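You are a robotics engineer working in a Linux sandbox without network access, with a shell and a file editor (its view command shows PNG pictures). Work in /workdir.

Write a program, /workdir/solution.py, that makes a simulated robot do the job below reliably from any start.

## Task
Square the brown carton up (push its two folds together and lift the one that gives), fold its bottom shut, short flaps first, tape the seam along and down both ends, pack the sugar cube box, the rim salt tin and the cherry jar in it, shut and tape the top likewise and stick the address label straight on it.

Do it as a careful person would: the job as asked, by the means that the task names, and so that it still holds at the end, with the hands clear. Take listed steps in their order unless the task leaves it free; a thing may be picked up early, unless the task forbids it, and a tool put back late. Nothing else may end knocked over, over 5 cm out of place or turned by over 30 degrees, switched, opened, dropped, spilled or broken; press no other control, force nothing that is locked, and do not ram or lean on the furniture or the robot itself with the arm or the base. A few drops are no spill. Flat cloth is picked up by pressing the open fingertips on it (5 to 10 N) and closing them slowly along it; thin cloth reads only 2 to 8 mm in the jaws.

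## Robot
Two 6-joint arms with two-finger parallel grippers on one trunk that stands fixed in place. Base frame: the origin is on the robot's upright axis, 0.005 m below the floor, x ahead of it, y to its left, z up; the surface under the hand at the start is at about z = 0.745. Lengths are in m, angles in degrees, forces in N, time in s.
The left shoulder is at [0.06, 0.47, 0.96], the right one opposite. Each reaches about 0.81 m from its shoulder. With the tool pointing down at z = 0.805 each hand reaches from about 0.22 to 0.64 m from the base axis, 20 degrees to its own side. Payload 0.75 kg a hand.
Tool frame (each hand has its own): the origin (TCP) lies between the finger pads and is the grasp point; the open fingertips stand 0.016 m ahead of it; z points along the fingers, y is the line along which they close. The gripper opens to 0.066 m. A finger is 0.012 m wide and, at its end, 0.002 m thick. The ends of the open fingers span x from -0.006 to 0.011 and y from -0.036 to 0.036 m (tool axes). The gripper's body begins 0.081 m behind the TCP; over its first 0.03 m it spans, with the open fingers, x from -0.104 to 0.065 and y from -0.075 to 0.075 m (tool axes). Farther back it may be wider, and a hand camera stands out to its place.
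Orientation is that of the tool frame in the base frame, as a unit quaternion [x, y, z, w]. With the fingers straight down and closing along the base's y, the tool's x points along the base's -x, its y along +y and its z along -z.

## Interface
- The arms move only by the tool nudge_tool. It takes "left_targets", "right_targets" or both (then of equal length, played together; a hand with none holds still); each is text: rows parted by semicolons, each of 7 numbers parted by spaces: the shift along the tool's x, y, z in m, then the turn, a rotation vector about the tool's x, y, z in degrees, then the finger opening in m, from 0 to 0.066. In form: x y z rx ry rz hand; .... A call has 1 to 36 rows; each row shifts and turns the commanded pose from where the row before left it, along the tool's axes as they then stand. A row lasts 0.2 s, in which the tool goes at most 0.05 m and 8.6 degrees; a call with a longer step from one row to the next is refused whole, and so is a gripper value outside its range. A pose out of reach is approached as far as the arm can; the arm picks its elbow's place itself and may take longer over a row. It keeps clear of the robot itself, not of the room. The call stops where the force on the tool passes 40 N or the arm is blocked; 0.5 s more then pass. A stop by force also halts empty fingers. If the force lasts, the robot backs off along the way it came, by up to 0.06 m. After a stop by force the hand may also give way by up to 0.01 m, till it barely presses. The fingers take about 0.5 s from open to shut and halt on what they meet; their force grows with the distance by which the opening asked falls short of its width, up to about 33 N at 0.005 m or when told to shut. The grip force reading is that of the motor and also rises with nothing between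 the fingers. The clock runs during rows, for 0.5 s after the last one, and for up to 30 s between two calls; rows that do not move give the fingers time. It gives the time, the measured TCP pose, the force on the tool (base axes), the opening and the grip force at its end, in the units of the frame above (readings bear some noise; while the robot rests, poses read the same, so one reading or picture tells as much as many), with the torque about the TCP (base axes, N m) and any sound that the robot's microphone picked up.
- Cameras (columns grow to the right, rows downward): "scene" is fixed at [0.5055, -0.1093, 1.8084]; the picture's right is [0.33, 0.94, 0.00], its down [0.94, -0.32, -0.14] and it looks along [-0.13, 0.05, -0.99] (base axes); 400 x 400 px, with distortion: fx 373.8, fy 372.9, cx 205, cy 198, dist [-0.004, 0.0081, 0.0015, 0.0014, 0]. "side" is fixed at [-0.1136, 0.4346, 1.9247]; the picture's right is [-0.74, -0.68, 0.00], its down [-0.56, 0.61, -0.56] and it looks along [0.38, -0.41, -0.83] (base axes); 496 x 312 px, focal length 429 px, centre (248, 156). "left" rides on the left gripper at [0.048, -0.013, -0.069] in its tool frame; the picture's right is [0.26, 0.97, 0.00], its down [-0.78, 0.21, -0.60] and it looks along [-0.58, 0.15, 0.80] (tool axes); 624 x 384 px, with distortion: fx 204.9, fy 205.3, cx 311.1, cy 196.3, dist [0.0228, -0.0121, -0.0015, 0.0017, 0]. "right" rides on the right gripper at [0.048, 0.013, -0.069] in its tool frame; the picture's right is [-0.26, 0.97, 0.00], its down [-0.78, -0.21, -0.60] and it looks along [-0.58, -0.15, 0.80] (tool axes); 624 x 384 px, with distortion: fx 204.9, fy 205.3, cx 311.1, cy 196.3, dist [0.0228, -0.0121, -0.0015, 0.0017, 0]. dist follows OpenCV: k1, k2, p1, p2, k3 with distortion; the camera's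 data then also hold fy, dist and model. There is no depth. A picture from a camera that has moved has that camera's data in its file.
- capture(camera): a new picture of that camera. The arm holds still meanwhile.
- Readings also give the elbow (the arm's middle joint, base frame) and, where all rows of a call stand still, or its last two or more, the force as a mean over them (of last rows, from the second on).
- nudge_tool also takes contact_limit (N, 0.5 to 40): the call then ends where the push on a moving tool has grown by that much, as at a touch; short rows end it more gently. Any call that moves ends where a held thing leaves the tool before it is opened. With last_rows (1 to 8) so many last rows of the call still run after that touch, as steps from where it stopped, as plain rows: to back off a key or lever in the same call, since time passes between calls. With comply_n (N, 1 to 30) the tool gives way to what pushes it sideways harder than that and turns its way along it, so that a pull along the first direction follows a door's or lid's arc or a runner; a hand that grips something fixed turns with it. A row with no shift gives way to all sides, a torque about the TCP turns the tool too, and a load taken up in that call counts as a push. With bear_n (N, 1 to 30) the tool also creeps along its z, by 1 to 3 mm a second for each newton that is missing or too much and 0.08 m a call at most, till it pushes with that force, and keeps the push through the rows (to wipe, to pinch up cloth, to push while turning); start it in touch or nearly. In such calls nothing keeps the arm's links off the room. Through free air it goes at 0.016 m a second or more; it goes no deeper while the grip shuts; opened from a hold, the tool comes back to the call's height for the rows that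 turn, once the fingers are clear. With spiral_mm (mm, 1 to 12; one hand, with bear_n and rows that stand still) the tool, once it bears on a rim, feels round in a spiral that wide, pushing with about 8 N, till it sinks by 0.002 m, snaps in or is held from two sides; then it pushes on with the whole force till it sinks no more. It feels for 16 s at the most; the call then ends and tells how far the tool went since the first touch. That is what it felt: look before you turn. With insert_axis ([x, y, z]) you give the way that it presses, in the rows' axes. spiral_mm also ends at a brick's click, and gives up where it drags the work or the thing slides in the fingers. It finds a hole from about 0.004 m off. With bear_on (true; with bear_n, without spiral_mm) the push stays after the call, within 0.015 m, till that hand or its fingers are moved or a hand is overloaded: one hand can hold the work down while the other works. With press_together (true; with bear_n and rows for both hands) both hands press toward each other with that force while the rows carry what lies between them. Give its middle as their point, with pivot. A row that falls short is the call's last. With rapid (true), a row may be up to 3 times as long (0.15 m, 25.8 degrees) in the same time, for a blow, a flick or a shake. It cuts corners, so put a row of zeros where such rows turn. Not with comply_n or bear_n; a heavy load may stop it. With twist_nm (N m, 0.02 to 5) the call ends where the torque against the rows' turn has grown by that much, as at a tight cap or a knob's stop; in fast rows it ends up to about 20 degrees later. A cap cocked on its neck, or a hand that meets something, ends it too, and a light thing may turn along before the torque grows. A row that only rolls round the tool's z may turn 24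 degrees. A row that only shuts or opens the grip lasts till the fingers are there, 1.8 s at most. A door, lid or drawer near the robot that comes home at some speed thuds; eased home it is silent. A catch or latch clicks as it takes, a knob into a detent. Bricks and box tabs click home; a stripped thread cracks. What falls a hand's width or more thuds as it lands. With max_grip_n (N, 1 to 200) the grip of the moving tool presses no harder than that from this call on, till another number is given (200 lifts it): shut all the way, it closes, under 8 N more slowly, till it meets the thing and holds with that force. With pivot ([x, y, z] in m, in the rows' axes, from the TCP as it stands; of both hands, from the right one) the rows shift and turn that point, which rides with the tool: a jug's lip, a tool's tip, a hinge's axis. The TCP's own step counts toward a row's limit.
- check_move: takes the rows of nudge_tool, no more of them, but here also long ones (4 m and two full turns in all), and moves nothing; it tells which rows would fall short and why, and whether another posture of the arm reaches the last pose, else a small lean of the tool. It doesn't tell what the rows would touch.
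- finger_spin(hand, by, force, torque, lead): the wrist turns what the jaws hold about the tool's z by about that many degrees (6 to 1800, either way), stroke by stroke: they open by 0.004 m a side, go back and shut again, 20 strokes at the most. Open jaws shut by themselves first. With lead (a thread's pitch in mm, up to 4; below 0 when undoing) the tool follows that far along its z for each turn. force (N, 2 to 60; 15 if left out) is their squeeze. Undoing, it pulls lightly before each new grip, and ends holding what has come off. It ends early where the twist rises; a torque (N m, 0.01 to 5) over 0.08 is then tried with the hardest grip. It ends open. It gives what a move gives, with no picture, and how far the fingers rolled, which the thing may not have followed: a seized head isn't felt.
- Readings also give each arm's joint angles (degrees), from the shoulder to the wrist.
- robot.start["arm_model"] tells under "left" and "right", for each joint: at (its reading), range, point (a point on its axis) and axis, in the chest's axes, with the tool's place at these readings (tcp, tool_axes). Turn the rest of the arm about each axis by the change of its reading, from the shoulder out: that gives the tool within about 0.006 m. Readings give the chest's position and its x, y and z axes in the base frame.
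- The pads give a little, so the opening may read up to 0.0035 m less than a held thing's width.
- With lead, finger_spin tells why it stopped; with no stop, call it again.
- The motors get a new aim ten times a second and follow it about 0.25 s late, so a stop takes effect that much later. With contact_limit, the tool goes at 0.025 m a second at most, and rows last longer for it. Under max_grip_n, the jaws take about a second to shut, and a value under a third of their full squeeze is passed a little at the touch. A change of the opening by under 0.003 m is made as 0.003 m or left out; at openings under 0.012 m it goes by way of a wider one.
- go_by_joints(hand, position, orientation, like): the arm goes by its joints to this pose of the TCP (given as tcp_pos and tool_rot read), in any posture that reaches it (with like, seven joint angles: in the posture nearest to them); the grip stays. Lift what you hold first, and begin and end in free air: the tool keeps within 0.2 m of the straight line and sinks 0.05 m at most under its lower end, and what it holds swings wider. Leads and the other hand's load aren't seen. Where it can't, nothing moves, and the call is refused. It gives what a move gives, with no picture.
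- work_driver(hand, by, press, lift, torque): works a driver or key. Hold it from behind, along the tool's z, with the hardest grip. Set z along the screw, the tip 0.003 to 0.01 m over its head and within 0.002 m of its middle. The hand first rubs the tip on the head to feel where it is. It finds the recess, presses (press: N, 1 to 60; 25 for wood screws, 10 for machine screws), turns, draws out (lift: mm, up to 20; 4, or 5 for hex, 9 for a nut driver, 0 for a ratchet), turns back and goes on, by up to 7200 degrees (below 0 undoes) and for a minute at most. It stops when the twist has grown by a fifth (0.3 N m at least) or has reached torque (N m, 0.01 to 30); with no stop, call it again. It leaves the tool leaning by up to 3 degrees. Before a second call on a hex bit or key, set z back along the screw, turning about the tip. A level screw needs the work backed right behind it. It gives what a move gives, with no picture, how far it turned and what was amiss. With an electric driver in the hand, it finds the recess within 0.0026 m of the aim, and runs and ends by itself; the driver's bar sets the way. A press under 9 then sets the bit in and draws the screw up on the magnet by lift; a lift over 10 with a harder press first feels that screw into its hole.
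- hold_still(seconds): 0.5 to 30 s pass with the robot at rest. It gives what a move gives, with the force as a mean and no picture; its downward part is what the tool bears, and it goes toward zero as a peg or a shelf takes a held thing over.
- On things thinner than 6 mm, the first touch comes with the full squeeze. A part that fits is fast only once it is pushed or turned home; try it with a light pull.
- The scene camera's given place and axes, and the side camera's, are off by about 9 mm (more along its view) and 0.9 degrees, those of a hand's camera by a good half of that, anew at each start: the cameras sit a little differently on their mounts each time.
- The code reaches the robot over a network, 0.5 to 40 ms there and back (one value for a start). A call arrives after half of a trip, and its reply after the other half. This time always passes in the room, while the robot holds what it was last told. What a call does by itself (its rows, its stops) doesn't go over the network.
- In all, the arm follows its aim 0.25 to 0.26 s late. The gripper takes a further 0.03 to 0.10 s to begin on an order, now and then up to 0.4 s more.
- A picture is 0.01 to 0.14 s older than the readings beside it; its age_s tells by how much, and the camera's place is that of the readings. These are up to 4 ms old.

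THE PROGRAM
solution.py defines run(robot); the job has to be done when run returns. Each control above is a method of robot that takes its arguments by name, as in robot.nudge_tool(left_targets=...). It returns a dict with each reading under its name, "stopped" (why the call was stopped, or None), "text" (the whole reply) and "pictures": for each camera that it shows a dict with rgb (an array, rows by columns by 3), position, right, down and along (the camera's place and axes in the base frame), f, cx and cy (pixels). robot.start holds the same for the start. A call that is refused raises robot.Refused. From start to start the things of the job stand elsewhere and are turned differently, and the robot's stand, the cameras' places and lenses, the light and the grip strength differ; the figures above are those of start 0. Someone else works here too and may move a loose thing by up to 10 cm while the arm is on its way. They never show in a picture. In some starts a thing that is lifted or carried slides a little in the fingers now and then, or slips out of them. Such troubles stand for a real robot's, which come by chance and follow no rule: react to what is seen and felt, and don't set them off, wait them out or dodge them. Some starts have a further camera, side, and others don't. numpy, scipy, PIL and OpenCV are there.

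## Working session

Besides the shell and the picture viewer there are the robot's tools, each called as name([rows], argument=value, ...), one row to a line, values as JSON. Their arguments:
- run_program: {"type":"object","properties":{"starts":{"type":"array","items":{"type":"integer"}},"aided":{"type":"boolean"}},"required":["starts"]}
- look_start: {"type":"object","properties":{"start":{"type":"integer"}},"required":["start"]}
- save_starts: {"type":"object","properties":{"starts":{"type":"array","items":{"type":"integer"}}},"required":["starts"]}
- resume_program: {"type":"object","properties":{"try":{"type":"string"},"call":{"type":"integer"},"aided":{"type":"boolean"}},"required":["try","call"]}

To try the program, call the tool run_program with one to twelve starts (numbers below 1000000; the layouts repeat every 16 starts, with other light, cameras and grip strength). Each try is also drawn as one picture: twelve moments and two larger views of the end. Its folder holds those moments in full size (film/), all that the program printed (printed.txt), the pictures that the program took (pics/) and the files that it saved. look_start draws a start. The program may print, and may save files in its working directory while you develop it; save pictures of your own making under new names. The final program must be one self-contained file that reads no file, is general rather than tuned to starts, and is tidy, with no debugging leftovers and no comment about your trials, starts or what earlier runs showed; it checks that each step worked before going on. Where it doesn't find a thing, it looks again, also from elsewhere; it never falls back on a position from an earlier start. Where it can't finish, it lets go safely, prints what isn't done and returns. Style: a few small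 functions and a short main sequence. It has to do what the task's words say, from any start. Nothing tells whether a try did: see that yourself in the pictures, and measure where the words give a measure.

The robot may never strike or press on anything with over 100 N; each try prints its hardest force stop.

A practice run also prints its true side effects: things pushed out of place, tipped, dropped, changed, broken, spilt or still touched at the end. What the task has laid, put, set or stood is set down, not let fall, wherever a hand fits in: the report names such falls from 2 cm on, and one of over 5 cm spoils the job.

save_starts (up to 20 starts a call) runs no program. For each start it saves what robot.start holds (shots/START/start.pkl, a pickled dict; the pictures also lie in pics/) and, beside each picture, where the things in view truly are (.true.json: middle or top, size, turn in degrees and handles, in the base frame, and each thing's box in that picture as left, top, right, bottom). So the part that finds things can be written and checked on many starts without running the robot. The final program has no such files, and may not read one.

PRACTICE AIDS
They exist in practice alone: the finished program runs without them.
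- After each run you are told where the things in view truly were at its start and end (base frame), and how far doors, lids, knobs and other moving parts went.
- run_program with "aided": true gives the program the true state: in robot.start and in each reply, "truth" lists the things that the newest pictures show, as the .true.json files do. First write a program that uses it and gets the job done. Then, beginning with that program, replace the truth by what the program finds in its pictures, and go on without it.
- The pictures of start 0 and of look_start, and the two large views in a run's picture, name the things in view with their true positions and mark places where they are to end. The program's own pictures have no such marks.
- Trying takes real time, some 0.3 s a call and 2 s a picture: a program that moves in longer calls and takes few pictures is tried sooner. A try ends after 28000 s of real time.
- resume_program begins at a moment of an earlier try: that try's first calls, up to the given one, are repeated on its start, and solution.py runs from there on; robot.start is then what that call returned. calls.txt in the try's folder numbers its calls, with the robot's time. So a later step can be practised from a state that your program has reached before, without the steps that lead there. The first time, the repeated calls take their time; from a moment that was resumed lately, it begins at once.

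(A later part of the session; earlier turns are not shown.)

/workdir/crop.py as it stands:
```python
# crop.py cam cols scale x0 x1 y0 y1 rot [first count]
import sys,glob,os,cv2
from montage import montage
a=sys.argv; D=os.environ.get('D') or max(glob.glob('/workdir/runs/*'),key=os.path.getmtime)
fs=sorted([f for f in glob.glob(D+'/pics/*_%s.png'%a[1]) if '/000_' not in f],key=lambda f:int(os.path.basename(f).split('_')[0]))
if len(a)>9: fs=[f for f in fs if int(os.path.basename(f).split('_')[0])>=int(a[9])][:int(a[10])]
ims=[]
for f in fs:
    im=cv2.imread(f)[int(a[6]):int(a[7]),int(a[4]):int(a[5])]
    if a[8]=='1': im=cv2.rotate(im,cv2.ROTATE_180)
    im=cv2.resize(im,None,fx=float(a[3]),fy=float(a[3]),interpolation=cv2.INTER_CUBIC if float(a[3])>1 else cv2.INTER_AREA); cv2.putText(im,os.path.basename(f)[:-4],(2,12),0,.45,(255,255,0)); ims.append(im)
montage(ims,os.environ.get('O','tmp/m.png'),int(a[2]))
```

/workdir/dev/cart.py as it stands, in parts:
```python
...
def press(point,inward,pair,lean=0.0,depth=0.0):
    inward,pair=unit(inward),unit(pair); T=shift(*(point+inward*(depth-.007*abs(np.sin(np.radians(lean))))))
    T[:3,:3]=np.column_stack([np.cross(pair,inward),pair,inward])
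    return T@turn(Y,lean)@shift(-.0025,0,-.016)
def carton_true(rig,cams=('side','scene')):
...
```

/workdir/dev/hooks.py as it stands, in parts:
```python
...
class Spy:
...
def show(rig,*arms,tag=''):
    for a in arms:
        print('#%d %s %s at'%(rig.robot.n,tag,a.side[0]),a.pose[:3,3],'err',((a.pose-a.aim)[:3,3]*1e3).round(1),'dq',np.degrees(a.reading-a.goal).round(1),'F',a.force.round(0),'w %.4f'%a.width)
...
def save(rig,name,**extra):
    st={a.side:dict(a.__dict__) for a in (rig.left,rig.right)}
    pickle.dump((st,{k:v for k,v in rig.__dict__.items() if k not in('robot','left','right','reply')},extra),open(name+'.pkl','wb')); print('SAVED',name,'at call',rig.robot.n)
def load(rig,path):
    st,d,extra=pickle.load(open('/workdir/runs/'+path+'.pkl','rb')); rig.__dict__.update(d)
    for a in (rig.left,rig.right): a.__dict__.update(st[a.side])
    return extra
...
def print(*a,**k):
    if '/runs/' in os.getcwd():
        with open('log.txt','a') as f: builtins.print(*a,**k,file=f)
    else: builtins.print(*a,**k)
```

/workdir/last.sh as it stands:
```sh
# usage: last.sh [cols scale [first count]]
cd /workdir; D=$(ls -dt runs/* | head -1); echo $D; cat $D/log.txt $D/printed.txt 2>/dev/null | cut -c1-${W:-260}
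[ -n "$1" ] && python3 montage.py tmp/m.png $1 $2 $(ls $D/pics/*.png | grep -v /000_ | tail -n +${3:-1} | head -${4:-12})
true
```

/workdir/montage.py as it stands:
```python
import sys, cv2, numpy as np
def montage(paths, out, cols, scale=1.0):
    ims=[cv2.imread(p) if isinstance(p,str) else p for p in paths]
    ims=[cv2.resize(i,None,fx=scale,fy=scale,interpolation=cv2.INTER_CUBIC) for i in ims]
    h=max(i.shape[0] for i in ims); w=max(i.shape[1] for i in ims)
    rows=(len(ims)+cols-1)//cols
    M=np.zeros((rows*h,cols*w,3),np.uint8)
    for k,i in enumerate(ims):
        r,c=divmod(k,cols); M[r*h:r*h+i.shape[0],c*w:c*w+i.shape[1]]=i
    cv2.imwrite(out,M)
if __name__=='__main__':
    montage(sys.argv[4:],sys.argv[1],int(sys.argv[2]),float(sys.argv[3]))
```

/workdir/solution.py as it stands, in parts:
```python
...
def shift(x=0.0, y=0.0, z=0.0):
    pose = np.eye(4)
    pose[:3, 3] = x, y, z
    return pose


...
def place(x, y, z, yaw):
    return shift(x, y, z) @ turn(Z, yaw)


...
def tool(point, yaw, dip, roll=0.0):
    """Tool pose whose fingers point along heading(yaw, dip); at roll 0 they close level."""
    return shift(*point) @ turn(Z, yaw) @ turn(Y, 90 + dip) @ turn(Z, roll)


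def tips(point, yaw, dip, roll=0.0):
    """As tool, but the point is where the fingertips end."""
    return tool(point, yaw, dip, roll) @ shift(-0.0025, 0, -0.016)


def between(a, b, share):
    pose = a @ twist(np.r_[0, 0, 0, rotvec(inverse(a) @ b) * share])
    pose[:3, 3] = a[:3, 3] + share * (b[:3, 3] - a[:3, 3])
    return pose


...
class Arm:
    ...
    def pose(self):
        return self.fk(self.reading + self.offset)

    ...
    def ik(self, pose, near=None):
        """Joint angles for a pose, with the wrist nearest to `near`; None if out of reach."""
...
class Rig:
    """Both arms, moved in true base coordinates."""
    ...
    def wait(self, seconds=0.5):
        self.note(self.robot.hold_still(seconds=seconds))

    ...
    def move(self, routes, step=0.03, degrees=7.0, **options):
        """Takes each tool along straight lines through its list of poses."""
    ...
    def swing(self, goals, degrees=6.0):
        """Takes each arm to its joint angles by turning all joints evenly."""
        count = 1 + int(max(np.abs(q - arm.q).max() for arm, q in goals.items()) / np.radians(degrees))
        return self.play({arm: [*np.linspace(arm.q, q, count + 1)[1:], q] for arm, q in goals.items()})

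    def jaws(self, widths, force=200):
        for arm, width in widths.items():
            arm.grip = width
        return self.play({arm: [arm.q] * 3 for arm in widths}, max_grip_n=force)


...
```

View /workdir/tmp/m.png

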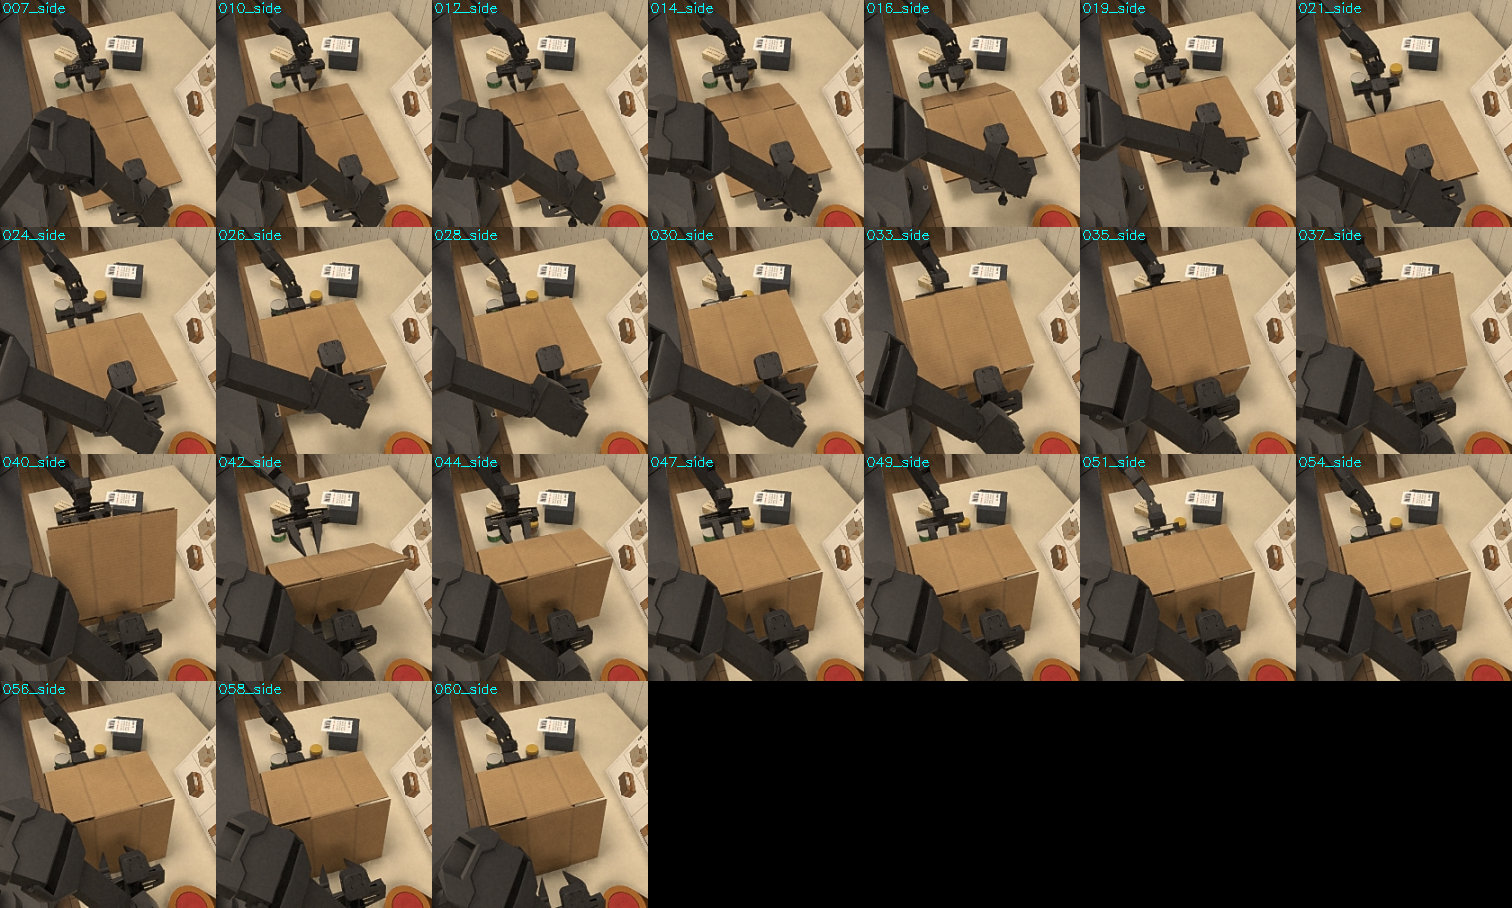

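```bash
cd /workdir && cat > dev/e12.py <<'E'
def run(robot):
    rig=Rig(Spy(robot)); L,R=rig.left,rig.right
    C=load(rig,'022_start4/s80')['C']
    l=lambda y,z,d=80: C@tips([-.02,y,z],-90,d)
    r=lambda y,z,d=45: C@tips([-.02,y,z],90,d)
    def where():
        show(rig,L,R); return carton_true(rig,('side',))
    def arc(a,rad=.172,d=55): return r(-.109-rad*np.cos(np.radians(a)),.002+rad*np.sin(np.radians(a)),d)
    def up(p,rad=.24): return l(-.109+rad*np.cos(np.radians(p)),.006+rad*np.sin(np.radians(p)),np.interp(p,[0,20,50],[54,35,25]))
    P=(5,12,24,36,49)
    rig.move({L:[up(p) for p in P],R:[arc(80,.169,np.interp(p,[0,40],[45,25])) for p in P]},step=.008); where()
    P=(36,24,12)
    rig.move({L:[up(p) for p in P],R:[arc(a,.169,25) for a in (90,98,105)]},step=.008); where()
    rig.move({L:[up(0)],R:[arc(110,.169,25)]},step=.008); where()
    for a in (100,90,80,70,60):
        rig.move({R:[arc(a,.169,25)]},step=.008); K=carton_true(rig,('side',))
    rig.move({L:[l(.15,.03,54)]})
    save(rig,'lying',K=carton_true(rig,('side',)))
E
cat src/*.py dev/hooks.py dev/cart.py dev/e12.py > solution.py
```

```text
(no output)
```

resume_program(try="022_start4", call=22, aided=true)

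```text
start 4: the program ran to its end; ended at 49 s after 20 calls; force stops 1, the hardest at 40 N; side effects: none; picture: runs/023_start4/film.png
truly, at the start (base frame, m): brown carton middle [0.401, -0.137, 0.744], turned -88.0 degrees; sugar cube box middle [0.337, 0.19, 0.759], turned 132.0 degrees; brown carton inside top [0.352, -0.139, 0.831], turned -88.0 degrees; rim salt tin middle [0.296, 0.061, 0.759], turned 123.0 degrees; cherry jar middle [0.429, 0.044, 0.772], turned 159.0 degrees; address label middle [0.541, 0.134, 0.817], turned -113.0 degrees; brown carton left bottom flap middle [0.305, -0.105, 0.751], turned to 0.0 degrees (shut 90.0, open 0.0); brown carton front bottom flap middle [0.302, -0.14, 0.744], turned to 0.0 degrees (shut 90.0, open 0.0); brown carton left wall middle [0.4, -0.102, 0.751], turned to 2.0 degrees (shut 90.0, open 0.0); brown carton back bottom flap middle [0.307, -0.31, 0.754], turned to 0.0 degrees (shut 90.0, open 0.0); brown carton back wall middle [0.406, -0.307, 0.754], turned to 178.0 degrees (shut 90.0, open 0.0); brown carton left top flap middle [0.495, -0.099, 0.751], turned to 0.0 degrees (shut 90.0, open 0.0); label feeder middle [0.565, 0.123, 0.78], turned -113.0 degrees; brown carton front top flap middle [0.5, -0.134, 0.744], turned to 0.0 degrees (shut 90.0, open 0.0); brown carton back top flap middle [0.505, -0.304, 0.754], turned to 0.0 degrees (shut 90.0, open 0.0)
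truly, at the end (base frame, m): brown carton middle [0.366, -0.232, 0.744], turned -90.0 degrees; sugar cube box middle [0.337, 0.19, 0.759], turned 132.0 degrees; brown carton inside top [0.316, -0.232, 0.831], turned -90.0 degrees; rim salt tin middle [0.296, 0.061, 0.759], turned 123.0 degrees; cherry jar middle [0.436, 0.049, 0.772], turned 161.0 degrees; address label middle [0.541, 0.134, 0.817], turned -113.0 degrees; brown carton left wall middle [0.365, -0.116, 0.831], turned to 86.0 degrees (shut 90.0, open 0.0); brown carton left bottom flap middle [0.27, -0.116, 0.831], turned to -0.0 degrees (shut 90.0, open 0.0); brown carton right wall middle [0.366, -0.359, 0.831], turned to 86.0 degrees (shut 90.0, open 0.0); brown carton right bottom flap middle [0.271, -0.36, 0.83], turned to -0.0 degrees (shut 90.0, open 0.0); brown carton left top flap middle [0.46, -0.115, 0.831], turned to -0.0 degrees (shut 90.0, open 0.0); brown carton right top flap middle [0.461, -0.359, 0.83], turned to -0.0 degrees (shut 90.0, open 0.0); brown carton front bottom flap middle [0.267, -0.232, 0.744], turned to 0.0 degrees (shut 90.0, open 0.0); brown carton back wall middle [0.366, -0.244, 0.917], turned to 94.0 degrees (shut 90.0, open 0.0); brown carton front top flap middle [0.464, -0.231, 0.744], turned to -0.0 degrees (shut 90.0, open 0.0); brown carton back bottom flap middle [0.267, -0.244, 0.917], turned to 0.1 degrees (shut 90.0, open 0.0)
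truly, parts that move: brown carton left bottom flap turns from 90 (shut) to 0 (open) degrees: 0 at the start, 0 to 0 on the way, -0 at the end; brown carton front bottom flap turns from 90 (shut) to 0 (open) degrees: 0 at the start, 0 to 0.1 on the way, 0 at the end; brown carton left wall turns from 90 (shut) to 0 (open) degrees: 2 at the start, 2 to 135 on the way, 86 at the end; brown carton back bottom flap turns from 90 (shut) to 0 (open) degrees: 0 at the start, 0 to 0.1 on the way, 0.1 at the end; brown carton back wall turns from 90 (shut) to 0 (open) degrees: 178 at the start, 45 to 178 on the way, 94 at the end; brown carton left top flap turns from 90 (shut) to 0 (open) degrees: 0 at the start, 0 to 0 on the way, -0 at the end; brown carton front top flap turns from 90 (shut) to 0 (open) degrees: 0 at the start, 0 to 0 on the way, -0 at the end; brown carton back top flap turns from 90 (shut) to 0 (open) degrees: 0 at the start, 0 to 0 on the way, 0 at the end
```

```bash
cd /workdir && W=130 ./last.sh
```

```text
runs/023_start4
#1  l at [ 0.339 -0.175  0.94 ] err [0.5 0.8 1.7] dq [ 0.1 -0.1 -0.1  0.7  0.4 -0.6] F [-8. 18.  2.] w 0.0300
#1  r at [ 0.345 -0.389  0.918] err [-0.9  0.  -1.4] dq [-0.1  0.3  0.1  0.   0.1  0.1] F [-6.  3.  2.] w 0.0500
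   K [ 0.364 -0.279  0.923] yaw -88.6 tilt 89.5 th 130.9 res 0.6 BB=0 FB=0 LB=0 RB=0 BT=0 LT=0 RT=0
#3  l at [ 0.341 -0.1    0.814] err [4.9 1.6 3.6] dq [ 0.4 -0.4  0.2 -0.3 -0.4  0.6] F [-6. 16.  6.] w 0.0300
#3  r at [ 0.345 -0.318  0.916] err [ 1.  -1.8 -0.7] dq [-0.3  0.2 -0.1 -0.2  0.1  0.3] F [ 4. -8.  7.] w 0.0500
   K [ 0.364 -0.222  0.874] yaw -88.1 tilt 89.9 th 135.0 res 0.6 BB=0 FB=0 LB=0 RB=0 BT=0 LT=0 RT=0
  #5 nudge_tool stopped in row 5 (left hand): the force on the tool passed its limit at 40 N (the readings are from after the stop
#7  l at [ 0.353 -0.092  0.792] err [-0.4  0.4 -0.8] dq [ 0.   0.   0.2 -0.4 -0.1  0.4] F [ 1. -1. -2.] w 0.0300
#7  r at [ 0.351 -0.32   0.915] err [-0.2  0.1  0.2] dq [0.  0.  0.  0.  0.1 0. ] F [-2.  0. -1.] w 0.0500
   K [ 0.369 -0.222  0.872] yaw -89.7 tilt 90.0 th 133.4 res 0.7 BB=0 FB=0 LB=0 RB=0 BT=0 LT=0 RT=0
   K [ 0.367 -0.222  0.872] yaw -90.3 tilt 90.0 th 125.4 res 0.6 BB=0 FB=0 LB=0 RB=0 BT=0 LT=0 RT=0
   K [ 0.366 -0.228  0.85 ] yaw -90.0 tilt 90.0 th 103.5 res 0.6 BB=0 FB=0 LB=0 RB=0 BT=0 LT=0 RT=0
   K [ 0.366 -0.237  0.831] yaw -89.7 tilt 90.0 th 86.3 res 0.7 BB=0 FB=0 LB=0 RB=0 FT=0 LT=0 RT=0
   K [ 0.366 -0.238  0.831] yaw -89.7 tilt 90.0 th 86.0 res 0.7 BB=0 FB=0 LB=0 RB=0 FT=0 LT=0 RT=0
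   K [ 0.366 -0.238  0.831] yaw -89.7 tilt 90.0 th 86.0 res 0.7 BB=0 FB=0 LB=0 RB=0 FT=0 LT=0 RT=0
   K [ 0.366 -0.238  0.831] yaw -89.7 tilt 90.0 th 86.0 res 0.7 BB=0 FB=0 LB=0 RB=0 FT=0 LT=0 RT=0
SAVED lying at call 20
```

```bash
cd /workdir && cat > dev/e13.py <<'E'
def run(robot):
    rig=Rig(Spy(robot)); L,R=rig.left,rig.right
    K=load(rig,'023_start4/lying')['K']; L.grip=R.grip=.06
    def where():
        show(rig,L,R); return carton_true(rig,('side',))
    hl=lambda K,lean,d:K@press(np.array([-.124,.0,0]),X,-Z,lean,d)
    hr=lambda K,lean,d:K@press(np.array([.124,.0,0]),-X,Z,lean,d)
    rig.move({L:[hl(K,35,-.03)],R:[hr(K,35,-.03)]})
    D=.005
    rig.move({L:[hl(K,35,D)],R:[hr(K,35,D)]},step=.008); where()
    K1=shift(z=.1)@K; K2=place(.385,-.20,.742+.19,-90); K3=place(.385,-.20,.742+.17,-50); K4=shift(z=-.027)@K3
    keys=[(K,35,35),(K1,10,10),(K2,0,0),(K3,15,-20),(K4,15,-20)]
    for (a,l0,r0),(b,l1,r1) in zip(keys,keys[1:]):
        S=np.linspace(0,1,10)[1:]
        rig.move({L:[hl(between(a,b,s),l0+s*(l1-l0),D) for s in S],R:[hr(between(a,b,s),r0+s*(r1-r0),D) for s in S]},step=.015,degrees=5.5); where()
    for d in (0,-.005,-.04):
        rig.move({L:[hl(K4,15,d)],R:[hr(K4,-20,d)]},step=.005); K=where()
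    rig.move({L:[shift(z=.22)@L.aim],R:[shift(z=.22)@R.aim]})
    save(rig,'up',K=K); print(np.degrees([L.q,R.q]))
    g=lambda K,z:K@tool([0,-.087,z],0,90)
    rig.swing({R:R.ik(g(K,.2))}); rig.move({R:[g(K,.115)]}); rig.jaws({R:0}); where()
    K5=place(.385,-.2,K[2,3],-12)
    rig.move({R:[g(between(K,K5,s),.115) for s in S]},step=.008); where()
    rig.jaws({R:.04}); rig.move({R:[g(K5,.2)]}); K=where(); save(rig,'placed',K=K)
E
cat src/*.py dev/hooks.py dev/cart.py dev/e13.py > solution.py
```

```text
(no output)
```

resume_program(try="023_start4", call=42, aided=true)

```text
start 4: the program crashed; ended at 59 s after 7 calls; force stops 1, the hardest at 40 N; side effects: gift carton right is still touched; gift carton left is still touched; picture: runs/024_start4/film.png
truly, at the start (base frame, m): brown carton middle [0.401, -0.137, 0.744], turned -88.0 degrees; sugar cube box middle [0.337, 0.19, 0.759], turned 132.0 degrees; brown carton inside top [0.352, -0.139, 0.831], turned -88.0 degrees; rim salt tin middle [0.296, 0.061, 0.759], turned 123.0 degrees; cherry jar middle [0.429, 0.044, 0.772], turned 159.0 degrees; address label middle [0.541, 0.134, 0.817], turned -113.0 degrees; brown carton left bottom flap middle [0.305, -0.105, 0.751], turned to 0.0 degrees (shut 90.0, open 0.0); brown carton front bottom flap middle [0.302, -0.14, 0.744], turned to 0.0 degrees (shut 90.0, open 0.0); brown carton left wall middle [0.4, -0.102, 0.751], turned to 2.0 degrees (shut 90.0, open 0.0); brown carton back bottom flap middle [0.307, -0.31, 0.754], turned to 0.0 degrees (shut 90.0, open 0.0); brown carton back wall middle [0.406, -0.307, 0.754], turned to 178.0 degrees (shut 90.0, open 0.0); brown carton left top flap middle [0.495, -0.099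, 0.751], turned to 0.0 degrees (shut 90.0, open 0.0); label feeder middle [0.565, 0.123, 0.78], turned -113.0 degrees; brown carton front top flap middle [0.5, -0.134, 0.744], turned to 0.0 degrees (shut 90.0, open 0.0); brown carton back top flap middle [0.505, -0.304, 0.754], turned to 0.0 degrees (shut 90.0, open 0.0)
truly, at the end (base frame, m): brown carton middle [0.331, -0.196, 0.808], turned -92.0 degrees; sugar cube box middle [0.337, 0.19, 0.759], turned 132.0 degrees; rim salt tin middle [0.296, 0.061, 0.759], turned 123.0 degrees; cherry jar middle [0.436, 0.049, 0.772], turned 161.0 degrees; address label middle [0.541, 0.134, 0.817], turned -113.0 degrees; brown carton left wall middle [0.378, -0.076, 0.884], turned to 90.0 degrees (shut 90.0, open 0.0); brown carton right wall middle [0.371, -0.319, 0.884], turned to 90.0 degrees (shut 90.0, open 0.0); brown carton left bottom flap middle [0.296, -0.073, 0.931], turned to -0.0 degrees (shut 90.0, open 0.0); brown carton right bottom flap middle [0.289, -0.317, 0.931], turned to -0.0 degrees (shut 90.0, open 0.0); brown carton right top flap middle [0.453, -0.322, 0.836], turned to -0.0 degrees (shut 90.0, open 0.0); brown carton left top flap middle [0.46, -0.078, 0.836], turned to -0.0 degrees (shut 90.0, open 0.0); brown carton back wall middle [0.418, -0.199, 0.959], turned to 90.0 degrees (shut 90.0, open 0.0); brown carton back bottom flap middle [0.333, -0.196, 1.008], turned to 0.1 degrees (shut 90.0, open 0.0); brown carton back top flap middle [0.504, -0.201, 0.909], turned to 0.1 degrees (shut 90.0, open 0.0); brown carton front bottom flap middle [0.246, -0.194, 0.858], turned to 0.0 degrees (shut 90.0, open 0.0); brown carton front top flap middle [0.418, -0.199, 0.762], turned to 4.8 degrees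 (shut 90.0, open 0.0)
truly, parts that move: brown carton left bottom flap turns from 90 (shut) to 0 (open) degrees: 0 at the start, 0 to 0 on the way, -0 at the end; brown carton front bottom flap turns from 90 (shut) to 0 (open) degrees: 0 at the start, 0 to 0.1 on the way, 0 at the end; brown carton left wall turns from 90 (shut) to 0 (open) degrees: 2 at the start, 2 to 135 on the way, 90 at the end; brown carton back bottom flap turns from 90 (shut) to 0 (open) degrees: 0 at the start, 0 to 0.1 on the way, 0.1 at the end; brown carton back wall turns from 90 (shut) to 0 (open) degrees: 178 at the start, 45 to 178 on the way, 90 at the end; brown carton left top flap turns from 90 (shut) to 0 (open) degrees: 0 at the start, 0 to 0 on the way, -0 at the end; brown carton front top flap turns from 90 (shut) to 0 (open) degrees: 0 at the start, 0 to 4.8 on the way, 4.8 at the end; brown carton back top flap turns from 90 (shut) to 0 (open) degrees: 0 at the start, 0 to 0.1 on the way, 0.1 at the end
Traceback (most recent call last):
  File "solution.py", line 412, in run
    rig.move({L:[hl(between(a,b,s),l0+s*(l1-l0),D) for s in S],R:[hr(between(a,b,s),r0+s*(r1-r0),D) for s in S]},step=.015,degrees=5.5); where()
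    ~~~~~~~~^^^^^^^^^^^^^^^^^^^^^^^^^^^^^^^^^^^^^^^^^^^^^^^^^^^^^^^^^^^^^^^^^^^^^^^^^^^^^^^^^^^^^^^^^^^^^^^^^^^^^^^^^^^^^^^^^^^^^^^^^^^
  File "solution.py", line 260, in move
    raise Failed("the %s arm does not reach" % arm.side)
<run_path>.Failed: the left arm does not reach
```

```bash
cd /workdir && W=130 ./last.sh; python3 crop.py side 7 .9 130 370 60 312 0
```

```text
runs/024_start4
#2  l at [ 0.367 -0.101  0.842] err [ 2.   1.8 -0.5] dq [ 0.2 -0.1  0.1  0.5 -0.1  0.1] F [-10.  19.   5.] w 0.0599
#2  r at [ 0.367 -0.376  0.841] err [ 1.  -3.9 -0.5] dq [-0.5 -0.2 -0.  -0.4 -0.4  0.1] F [ 12. -11.  -8.] w 0.0599
   K [ 0.366 -0.237  0.831] yaw -89.8 tilt 90.0 th 85.7 res 0.7 BB=0 FB=0 LB=0 RB=0 BT=0 FT=0 LT=0 RT=0
#4  l at [ 0.369 -0.098  0.932] err [ 3.8  4.3 -4.6] dq [0.6 0.2 0.4 0.3 0.2 0.5] F [ 11. -10.  -9.] w 0.0599
#4  r at [ 0.368 -0.376  0.937] err [ 1.7 -2.9  1.7] dq [-0.5 -0.3 -0.2 -0.  -0.   0. ] F [ -3.  -3. -10.] w 0.0599
   K [ 0.365 -0.233  0.859] yaw -89.9 tilt 89.2 th 88.1 res 0.6 BB=0 FB=0 LB=0 RB=0 BT=0 FT=0 LT=0 RT=0
#6  l at [ 0.392 -0.06   0.928] err [ 4.3  4.7 -3.8] dq [0.7 0.1 0.3 0.3 0.1 0.1] F [ 11.  -8. -10.] w 0.0599
#6  r at [ 0.39  -0.339  0.931] err [ 2.1 -3.6 -0.9] dq [-0.6  0.3 -0.   0.3  0.1  0. ] F [10. -9. -7.] w 0.0596
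   K [ 0.375 -0.197  0.884] yaw -91.7 tilt 60.0 th 90.0 res 0.6 BB=0 FB=0 LB=0 RB=0 BT=0 LT=0 RT=0
Traceback (most recent call last):
  File "solution.py", line 412, in run
    rig.move({L:[hl(between(a,b,s),l0+s*(l1-l0),D) for s in S],R:[hr(between(a,b,s),r0+s*(r1-r0),D) for s in S]},step=.015,degrees
    ~~~~~~~~^^^^^^^^^^^^^^^^^^^^^^^^^^^^^^^^^^^^^^^^^^^^^^^^^^^^^^^^^^^^^^^^^^^^^^^^^^^^^^^^^^^^^^^^^^^^^^^^^^^^^^^^^^^^^^^^^^^^^^
  File "solution.py", line 260, in move
    raise Failed("the %s arm does not reach" % arm.side)
<run_path>.Failed: the left arm does not reach
```

```bash
cd /workdir && cat > dev/e14.py <<'E'
def run(robot):
    rig=Rig(Spy(robot)); L,R=rig.left,rig.right
    K=load(rig,'023_start4/lying')['K']; L.grip=R.grip=.06
    def where(tag):
        t={t['name']:t for t in rig.robot.capture(camera='side')['truth']}['brown carton back wall']
        print(tag,'t',rig.robot.t,'hands %.3f %.3f'%tuple((a.pose@shift(.0025,0,.016))[2,3]-.831 for a in (L,R)),'box %.3f'%(t['centre'][2]-.917),'err',[round((a.pose-a.aim)[1,3]*1e3) for a in (L,R)],R.force)
    hl=lambda K,lean,d:K@press(np.array([-.124,.0,0]),X,-Z,lean,d)
    hr=lambda K,lean,d:K@press(np.array([.124,.0,0]),-X,Z,lean,d)
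    for lean,D in ((30,.005),(30,.009),(10,.005),(10,.009)):
        rig.move({L:[hl(K,lean,-.02)],R:[hr(K,lean,-.02)]})
        rig.move({L:[hl(K,lean,D)],R:[hr(K,lean,D)]},step=.008); where((lean,D))
        for z in (.01,.02,.04):
            K1=shift(z=z)@K; rig.move({L:[hl(K1,lean,D)],R:[hr(K1,lean,D)]},step=.008); where(z)
        rig.wait(3); where('wait')
        rig.move({L:[hl(K,lean,D)],R:[hr(K,lean,D)]},step=.008)
E
cat src/*.py dev/hooks.py dev/cart.py dev/e14.py > solution.py
```

```text
(no output)
```

resume_program(try="023_start4", call=42, aided=true)

```text
start 4: the program ran to its end; ended at 96 s after 48 calls; force stops 0; side effects: gift carton right is still touched; gift carton left is still touched; picture: runs/025_start4/film.png
truly, at the start (base frame, m): brown carton middle [0.401, -0.137, 0.744], turned -88.0 degrees; sugar cube box middle [0.337, 0.19, 0.759], turned 132.0 degrees; brown carton inside top [0.352, -0.139, 0.831], turned -88.0 degrees; rim salt tin middle [0.296, 0.061, 0.759], turned 123.0 degrees; cherry jar middle [0.429, 0.044, 0.772], turned 159.0 degrees; address label middle [0.541, 0.134, 0.817], turned -113.0 degrees; brown carton left bottom flap middle [0.305, -0.105, 0.751], turned to 0.0 degrees (shut 90.0, open 0.0); brown carton front bottom flap middle [0.302, -0.14, 0.744], turned to 0.0 degrees (shut 90.0, open 0.0); brown carton left wall middle [0.4, -0.102, 0.751], turned to 2.0 degrees (shut 90.0, open 0.0); brown carton back bottom flap middle [0.307, -0.31, 0.754], turned to 0.0 degrees (shut 90.0, open 0.0); brown carton back wall middle [0.406, -0.307, 0.754], turned to 178.0 degrees (shut 90.0, open 0.0); brown carton left top flap middle [0.495, -0.099, 0.751], turned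 to 0.0 degrees (shut 90.0, open 0.0); label feeder middle [0.565, 0.123, 0.78], turned -113.0 degrees; brown carton front top flap middle [0.5, -0.134, 0.744], turned to 0.0 degrees (shut 90.0, open 0.0); brown carton back top flap middle [0.505, -0.304, 0.754], turned to 0.0 degrees (shut 90.0, open 0.0)
truly, at the end (base frame, m): brown carton middle [0.374, -0.23, 0.744], turned -91.0 degrees; sugar cube box middle [0.337, 0.19, 0.759], turned 132.0 degrees; rim salt tin middle [0.296, 0.061, 0.759], turned 123.0 degrees; cherry jar middle [0.436, 0.049, 0.772], turned 161.0 degrees; address label middle [0.541, 0.134, 0.817], turned -113.0 degrees; brown carton left wall middle [0.375, -0.115, 0.831], turned to 85.1 degrees (shut 90.0, open 0.0); brown carton right wall middle [0.372, -0.359, 0.831], turned to 85.1 degrees (shut 90.0, open 0.0); brown carton left bottom flap middle [0.28, -0.115, 0.831], turned to 0.0 degrees (shut 90.0, open 0.0); brown carton right top flap middle [0.467, -0.36, 0.83], turned to -0.0 degrees (shut 90.0, open 0.0); brown carton right bottom flap middle [0.277, -0.358, 0.83], turned to -0.0 degrees (shut 90.0, open 0.0); brown carton left top flap middle [0.47, -0.116, 0.831], turned to -0.0 degrees (shut 90.0, open 0.0); brown carton back wall middle [0.373, -0.244, 0.917], turned to 94.9 degrees (shut 90.0, open 0.0); brown carton back top flap middle [0.472, -0.245, 0.917], turned to 0.1 degrees (shut 90.0, open 0.0); brown carton back bottom flap middle [0.275, -0.243, 0.917], turned to 0.1 degrees (shut 90.0, open 0.0); brown carton front bottom flap middle [0.275, -0.229, 0.744], turned to 0.0 degrees (shut 90.0, open 0.0); brown carton front top flap middle [0.472, -0.231, 0.744], turned to 0.2 degrees (shut 90.0, open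 0.0)
truly, parts that move: brown carton left bottom flap turns from 90 (shut) to 0 (open) degrees: 0 at the start, 0 to 0 on the way, 0 at the end; brown carton front bottom flap turns from 90 (shut) to 0 (open) degrees: 0 at the start, 0 to 0 on the way, 0 at the end; brown carton left wall turns from 90 (shut) to 0 (open) degrees: 2 at the start, 2 to 87.3 on the way, 85.1 at the end; brown carton back bottom flap turns from 90 (shut) to 0 (open) degrees: 0 at the start, 0 to 0.1 on the way, 0.1 at the end; brown carton back wall turns from 90 (shut) to 0 (open) degrees: 178 at the start, 92.7 to 178 on the way, 94.9 at the end; brown carton left top flap turns from 90 (shut) to 0 (open) degrees: 0 at the start, 0 to 0 on the way, -0 at the end; brown carton front top flap turns from 90 (shut) to 0 (open) degrees: 0 at the start, 0 to 0.2 on the way, 0.2 at the end; brown carton back top flap turns from 90 (shut) to 0 (open) degrees: 0 at the start, 0 to 0.1 on the way, 0.1 at the end
```

```bash
cd /workdir && W=130 ./last.sh
```

```text
runs/025_start4
(30, 0.005) t 52.0 hands 0.000 -0.000 box 0.000 err [2, -4] [ 10.1 -11.1  -7.9]
0.01 t 53.1 hands 0.007 0.011 box 0.001 err [3, -3] [  9.9  -9.1 -10.8]
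0.02 t 54.2 hands 0.017 0.020 box 0.001 err [2, -4] [10.  -9.1 -9.2]
0.04 t 55.6 hands 0.037 0.039 box 0.001 err [3, -3] [-2.1 -5.4 -9.9]
wait t 59.1 hands 0.037 0.039 box 0.001 err [3, -3] [ -1.9  -4.7 -10.1]
(30, 0.009) t 63.5 hands 0.001 -0.000 box 0.013 err [0, -2] [10.  -7.1 -9.2]
0.01 t 64.6 hands 0.012 0.010 box 0.012 err [0, -1] [ 10.3  -4.3 -10.9]
0.02 t 65.7 hands 0.020 0.020 box 0.014 err [-1, 0] [10.2 -3.7 -9.6]
0.04 t 67.1 hands 0.040 0.040 box 0.015 err [-1, 0] [ -3.3   0.3 -10.8]
wait t 70.6 hands 0.040 0.039 box 0.015 err [-1, 0] [-3.   0.1 -9.6]
(10, 0.005) t 75.4 hands 0.003 0.001 box -0.017 err [5, -8] [ 11.5 -20.1 -11.7]
0.01 t 76.5 hands 0.005 0.010 box -0.007 err [6, -6] [  9.6 -12.5 -12.2]
0.02 t 77.6 hands 0.010 0.020 box 0.004 err [4, -3] [  8.8  -9.1 -11.7]
0.04 t 79.0 hands 0.029 0.040 box 0.023 err [4, -4] [  8.9 -10.3 -10.8]
wait t 82.5 hands 0.029 0.040 box 0.024 err [4, -4] [  9.2  -9.8 -10.9]
(10, 0.009) t 86.8 hands 0.002 0.001 box 0.000 err [6, -9] [ 11.  -22.5  -8.9]
0.01 t 88.0 hands 0.002 0.011 box 0.005 err [8, -8] [  9.2 -15.8 -11. ]
0.02 t 89.1 hands 0.004 0.020 box 0.011 err [8, -7] [  9.8 -15.3 -10.7]
0.04 t 90.4 hands 0.023 0.041 box 0.031 err [8, -7] [  9.8 -15.1  -8.7]
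wait t 93.9 hands 0.023 0.041 box 0.031 err [8, -7] [ 11.2 -16.3  -9.7]
```

```bash
cd /workdir && cat > dev/e14.py <<'E'
def run(robot):
    global print
    rig=Rig(Spy(robot)); L,R=rig.left,rig.right
    K=load(rig,'023_start4/lying')['K']; L.grip=R.grip=.06
    def where(tag):
        t={t['name']:t for t in rig.robot.capture(camera='side')['truth']}['brown carton back wall']
        print(tag,'hands %.3f %.3f'%tuple((a.pose@shift(.0025,0,.016))[2,3]-.831 for a in (L,R)),'box %.3f'%(t['centre'][2]-.917),'err',[round((a.pose-a.aim)[1,3]*1e3,1) for a in (L,R)],R.force,'gap %.4f'%((L.pose-R.pose)@[.0025,0,.016,1])[1])
    hl=lambda K,lean,d:K@press(np.array([-.124,.0,0]),X,-Z,lean,d)
    hr=lambda K,lean,d:K@press(np.array([.124,.0,0]),-X,Z,lean,d)
    for lean,D in ((0,.002),(0,.003),(0,.004),(0,.006),(10,.002),(10,.003),(10,.004),(15,.005),(20,.005),(20,.007),(25,.007),(30,.007)):
        p,print=print,lambda *a:0; K=carton_true(rig,('side',)); print=p
        rig.move({L:[hl(K,lean,-.02)],R:[hr(K,lean,-.02)]})
        rig.move({L:[hl(K,lean,D)],R:[hr(K,lean,D)]},step=.008)
        K1=shift(z=.03)@K; rig.move({L:[hl(K1,lean,D)],R:[hr(K1,lean,D)]},step=.008); where((lean,D))
        rig.move({L:[hl(K1,lean,-.02)],R:[hr(K1,lean,-.02)]},step=.008)
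E
cat src/*.py dev/hooks.py dev/cart.py dev/e14.py > solution.py
```

```text
(no output)
```

resume_program(try="023_start4", call=42, aided=true)

```text
start 4: the program ran to its end; ended at 117 s after 72 calls; force stops 0; side effects: none; picture: runs/026_start4/film.png
truly, at the start (base frame, m): brown carton middle [0.401, -0.137, 0.744], turned -88.0 degrees; sugar cube box middle [0.337, 0.19, 0.759], turned 132.0 degrees; brown carton inside top [0.352, -0.139, 0.831], turned -88.0 degrees; rim salt tin middle [0.296, 0.061, 0.759], turned 123.0 degrees; cherry jar middle [0.429, 0.044, 0.772], turned 159.0 degrees; address label middle [0.541, 0.134, 0.817], turned -113.0 degrees; brown carton left bottom flap middle [0.305, -0.105, 0.751], turned to 0.0 degrees (shut 90.0, open 0.0); brown carton front bottom flap middle [0.302, -0.14, 0.744], turned to 0.0 degrees (shut 90.0, open 0.0); brown carton left wall middle [0.4, -0.102, 0.751], turned to 2.0 degrees (shut 90.0, open 0.0); brown carton back bottom flap middle [0.307, -0.31, 0.754], turned to 0.0 degrees (shut 90.0, open 0.0); brown carton back wall middle [0.406, -0.307, 0.754], turned to 178.0 degrees (shut 90.0, open 0.0); brown carton left top flap middle [0.495, -0.099, 0.751], turned to 0.0 degrees (shut 90.0, open 0.0); label feeder middle [0.565, 0.123, 0.78], turned -113.0 degrees; brown carton front top flap middle [0.5, -0.134, 0.744], turned to 0.0 degrees (shut 90.0, open 0.0); brown carton back top flap middle [0.505, -0.304, 0.754], turned to 0.0 degrees (shut 90.0, open 0.0)
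truly, at the end (base frame, m): brown carton middle [0.345, -0.126, 0.744], turned -87.0 degrees; sugar cube box middle [0.337, 0.19, 0.759], turned 132.0 degrees; rim salt tin middle [0.296, 0.061, 0.759], turned 123.0 degrees; cherry jar middle [0.436, 0.049, 0.772], turned 161.0 degrees; address label middle [0.541, 0.134, 0.817], turned -113.0 degrees; brown carton left wall middle [0.34, -0.035, 0.826], turned to 68.9 degrees (shut 90.0, open 0.0); brown carton right wall middle [0.354, -0.278, 0.825], turned to 68.9 degrees (shut 90.0, open 0.0); brown carton left top flap middle [0.435, -0.029, 0.826], turned to 0.0 degrees (shut 90.0, open 0.0); brown carton left bottom flap middle [0.245, -0.04, 0.826], turned to 0.0 degrees (shut 90.0, open 0.0); brown carton right top flap middle [0.449, -0.272, 0.824], turned to -0.0 degrees (shut 90.0, open 0.0); brown carton right bottom flap middle [0.259, -0.283, 0.824], turned to -0.0 degrees (shut 90.0, open 0.0); brown carton back wall middle [0.349, -0.187, 0.906], turned to 111.1 degrees (shut 90.0, open 0.0); brown carton back top flap middle [0.448, -0.181, 0.906], turned to 0.4 degrees (shut 90.0, open 0.0); brown carton back bottom flap middle [0.25, -0.192, 0.906], turned to 0.5 degrees (shut 90.0, open 0.0); brown carton front top flap middle [0.444, -0.12, 0.745], turned to 0.8 degrees (shut 90.0, open 0.0); brown carton front bottom flap middle [0.247, -0.131, 0.745], turned to 0.6 degrees (shut 90.0, open 0.0)
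truly, parts that move: brown carton left bottom flap turns from 90 (shut) to 0 (open) degrees: 0 at the start, 0 to 0 on the way, 0 at the end; brown carton front bottom flap turns from 90 (shut) to 0 (open) degrees: 0 at the start, 0 to 1.1 on the way, 0.6 at the end; brown carton left wall turns from 90 (shut) to 0 (open) degrees: 2 at the start, 2 to 90.2 on the way, 68.9 at the end; brown carton back bottom flap turns from 90 (shut) to 0 (open) degrees: 0 at the start, 0 to 0.5 on the way, 0.5 at the end; brown carton back wall turns from 90 (shut) to 0 (open) degrees: 178 at the start, 89.9 to 178 on the way, 111.1 at the end; brown carton left top flap turns from 90 (shut) to 0 (open) degrees: 0 at the start, 0 to 0 on the way, 0 at the end; brown carton front top flap turns from 90 (shut) to 0 (open) degrees: 0 at the start, 0 to 1.2 on the way, 0.8 at the end; brown carton back top flap turns from 90 (shut) to 0 (open) degrees: 0 at the start, 0 to 0.4 on the way, 0.4 at the end
```

```bash
cd /workdir && W=160 ./last.sh | sed 's/np.float64//g'
```

```text
runs/026_start4
(0, 0.002) hands 0.024 0.031 box 0.023 err [(1.7), (-0.7)] [  9.1  -4.5 -13.4] gap 0.2465
(0, 0.003) hands 0.021 0.031 box 0.024 err [(2.9), (-1.4)] [  9.6  -7.5 -12.5] gap 0.2464
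(0, 0.004) hands 0.020 0.032 box 0.025 err [(3.9), (-2.3)] [  8.7 -10.5 -12.4] gap 0.2463
(0, 0.006) hands 0.019 0.032 box 0.024 err [(5.7), (-4.5)] [  7.7 -12.6 -12.9] gap 0.2462
(10, 0.002) hands 0.024 0.031 box 0.019 err [(1.4), (0.4)] [ 10.1  -5.1 -10.9] gap 0.2475
(10, 0.003) hands 0.024 0.031 box 0.024 err [(2.0), (-1.0)] [ 10.1  -6.2 -10.7] gap 0.2473
(10, 0.004) hands 0.023 0.031 box 0.024 err [(3.4), (-1.5)] [  9.1  -7.8 -11.8] gap 0.2471
(15, 0.005) hands 0.022 0.031 box 0.025 err [(4.0), (-2.6)] [  9.8  -7.5 -10.7] gap 0.2479
(20, 0.005) hands 0.028 0.031 box 0.012 err [(1.9), (-0.1)] [  8.1  -5.2 -10.7] gap 0.2446
(20, 0.007) hands 0.027 0.028 box 0.008 err [(1.2), (-0.1)] [  8.5  -3.1 -10.6] gap 0.2397
(25, 0.007) hands 0.024 0.025 box 0.002 err [(1.9), (0.4)] [  9.7  -2.3 -10.3] gap 0.2412
(30, 0.007) hands 0.023 0.025 box 0.002 err [(1.1), (0.7)] [10.5 -0.7 -9.8] gap 0.2411
```

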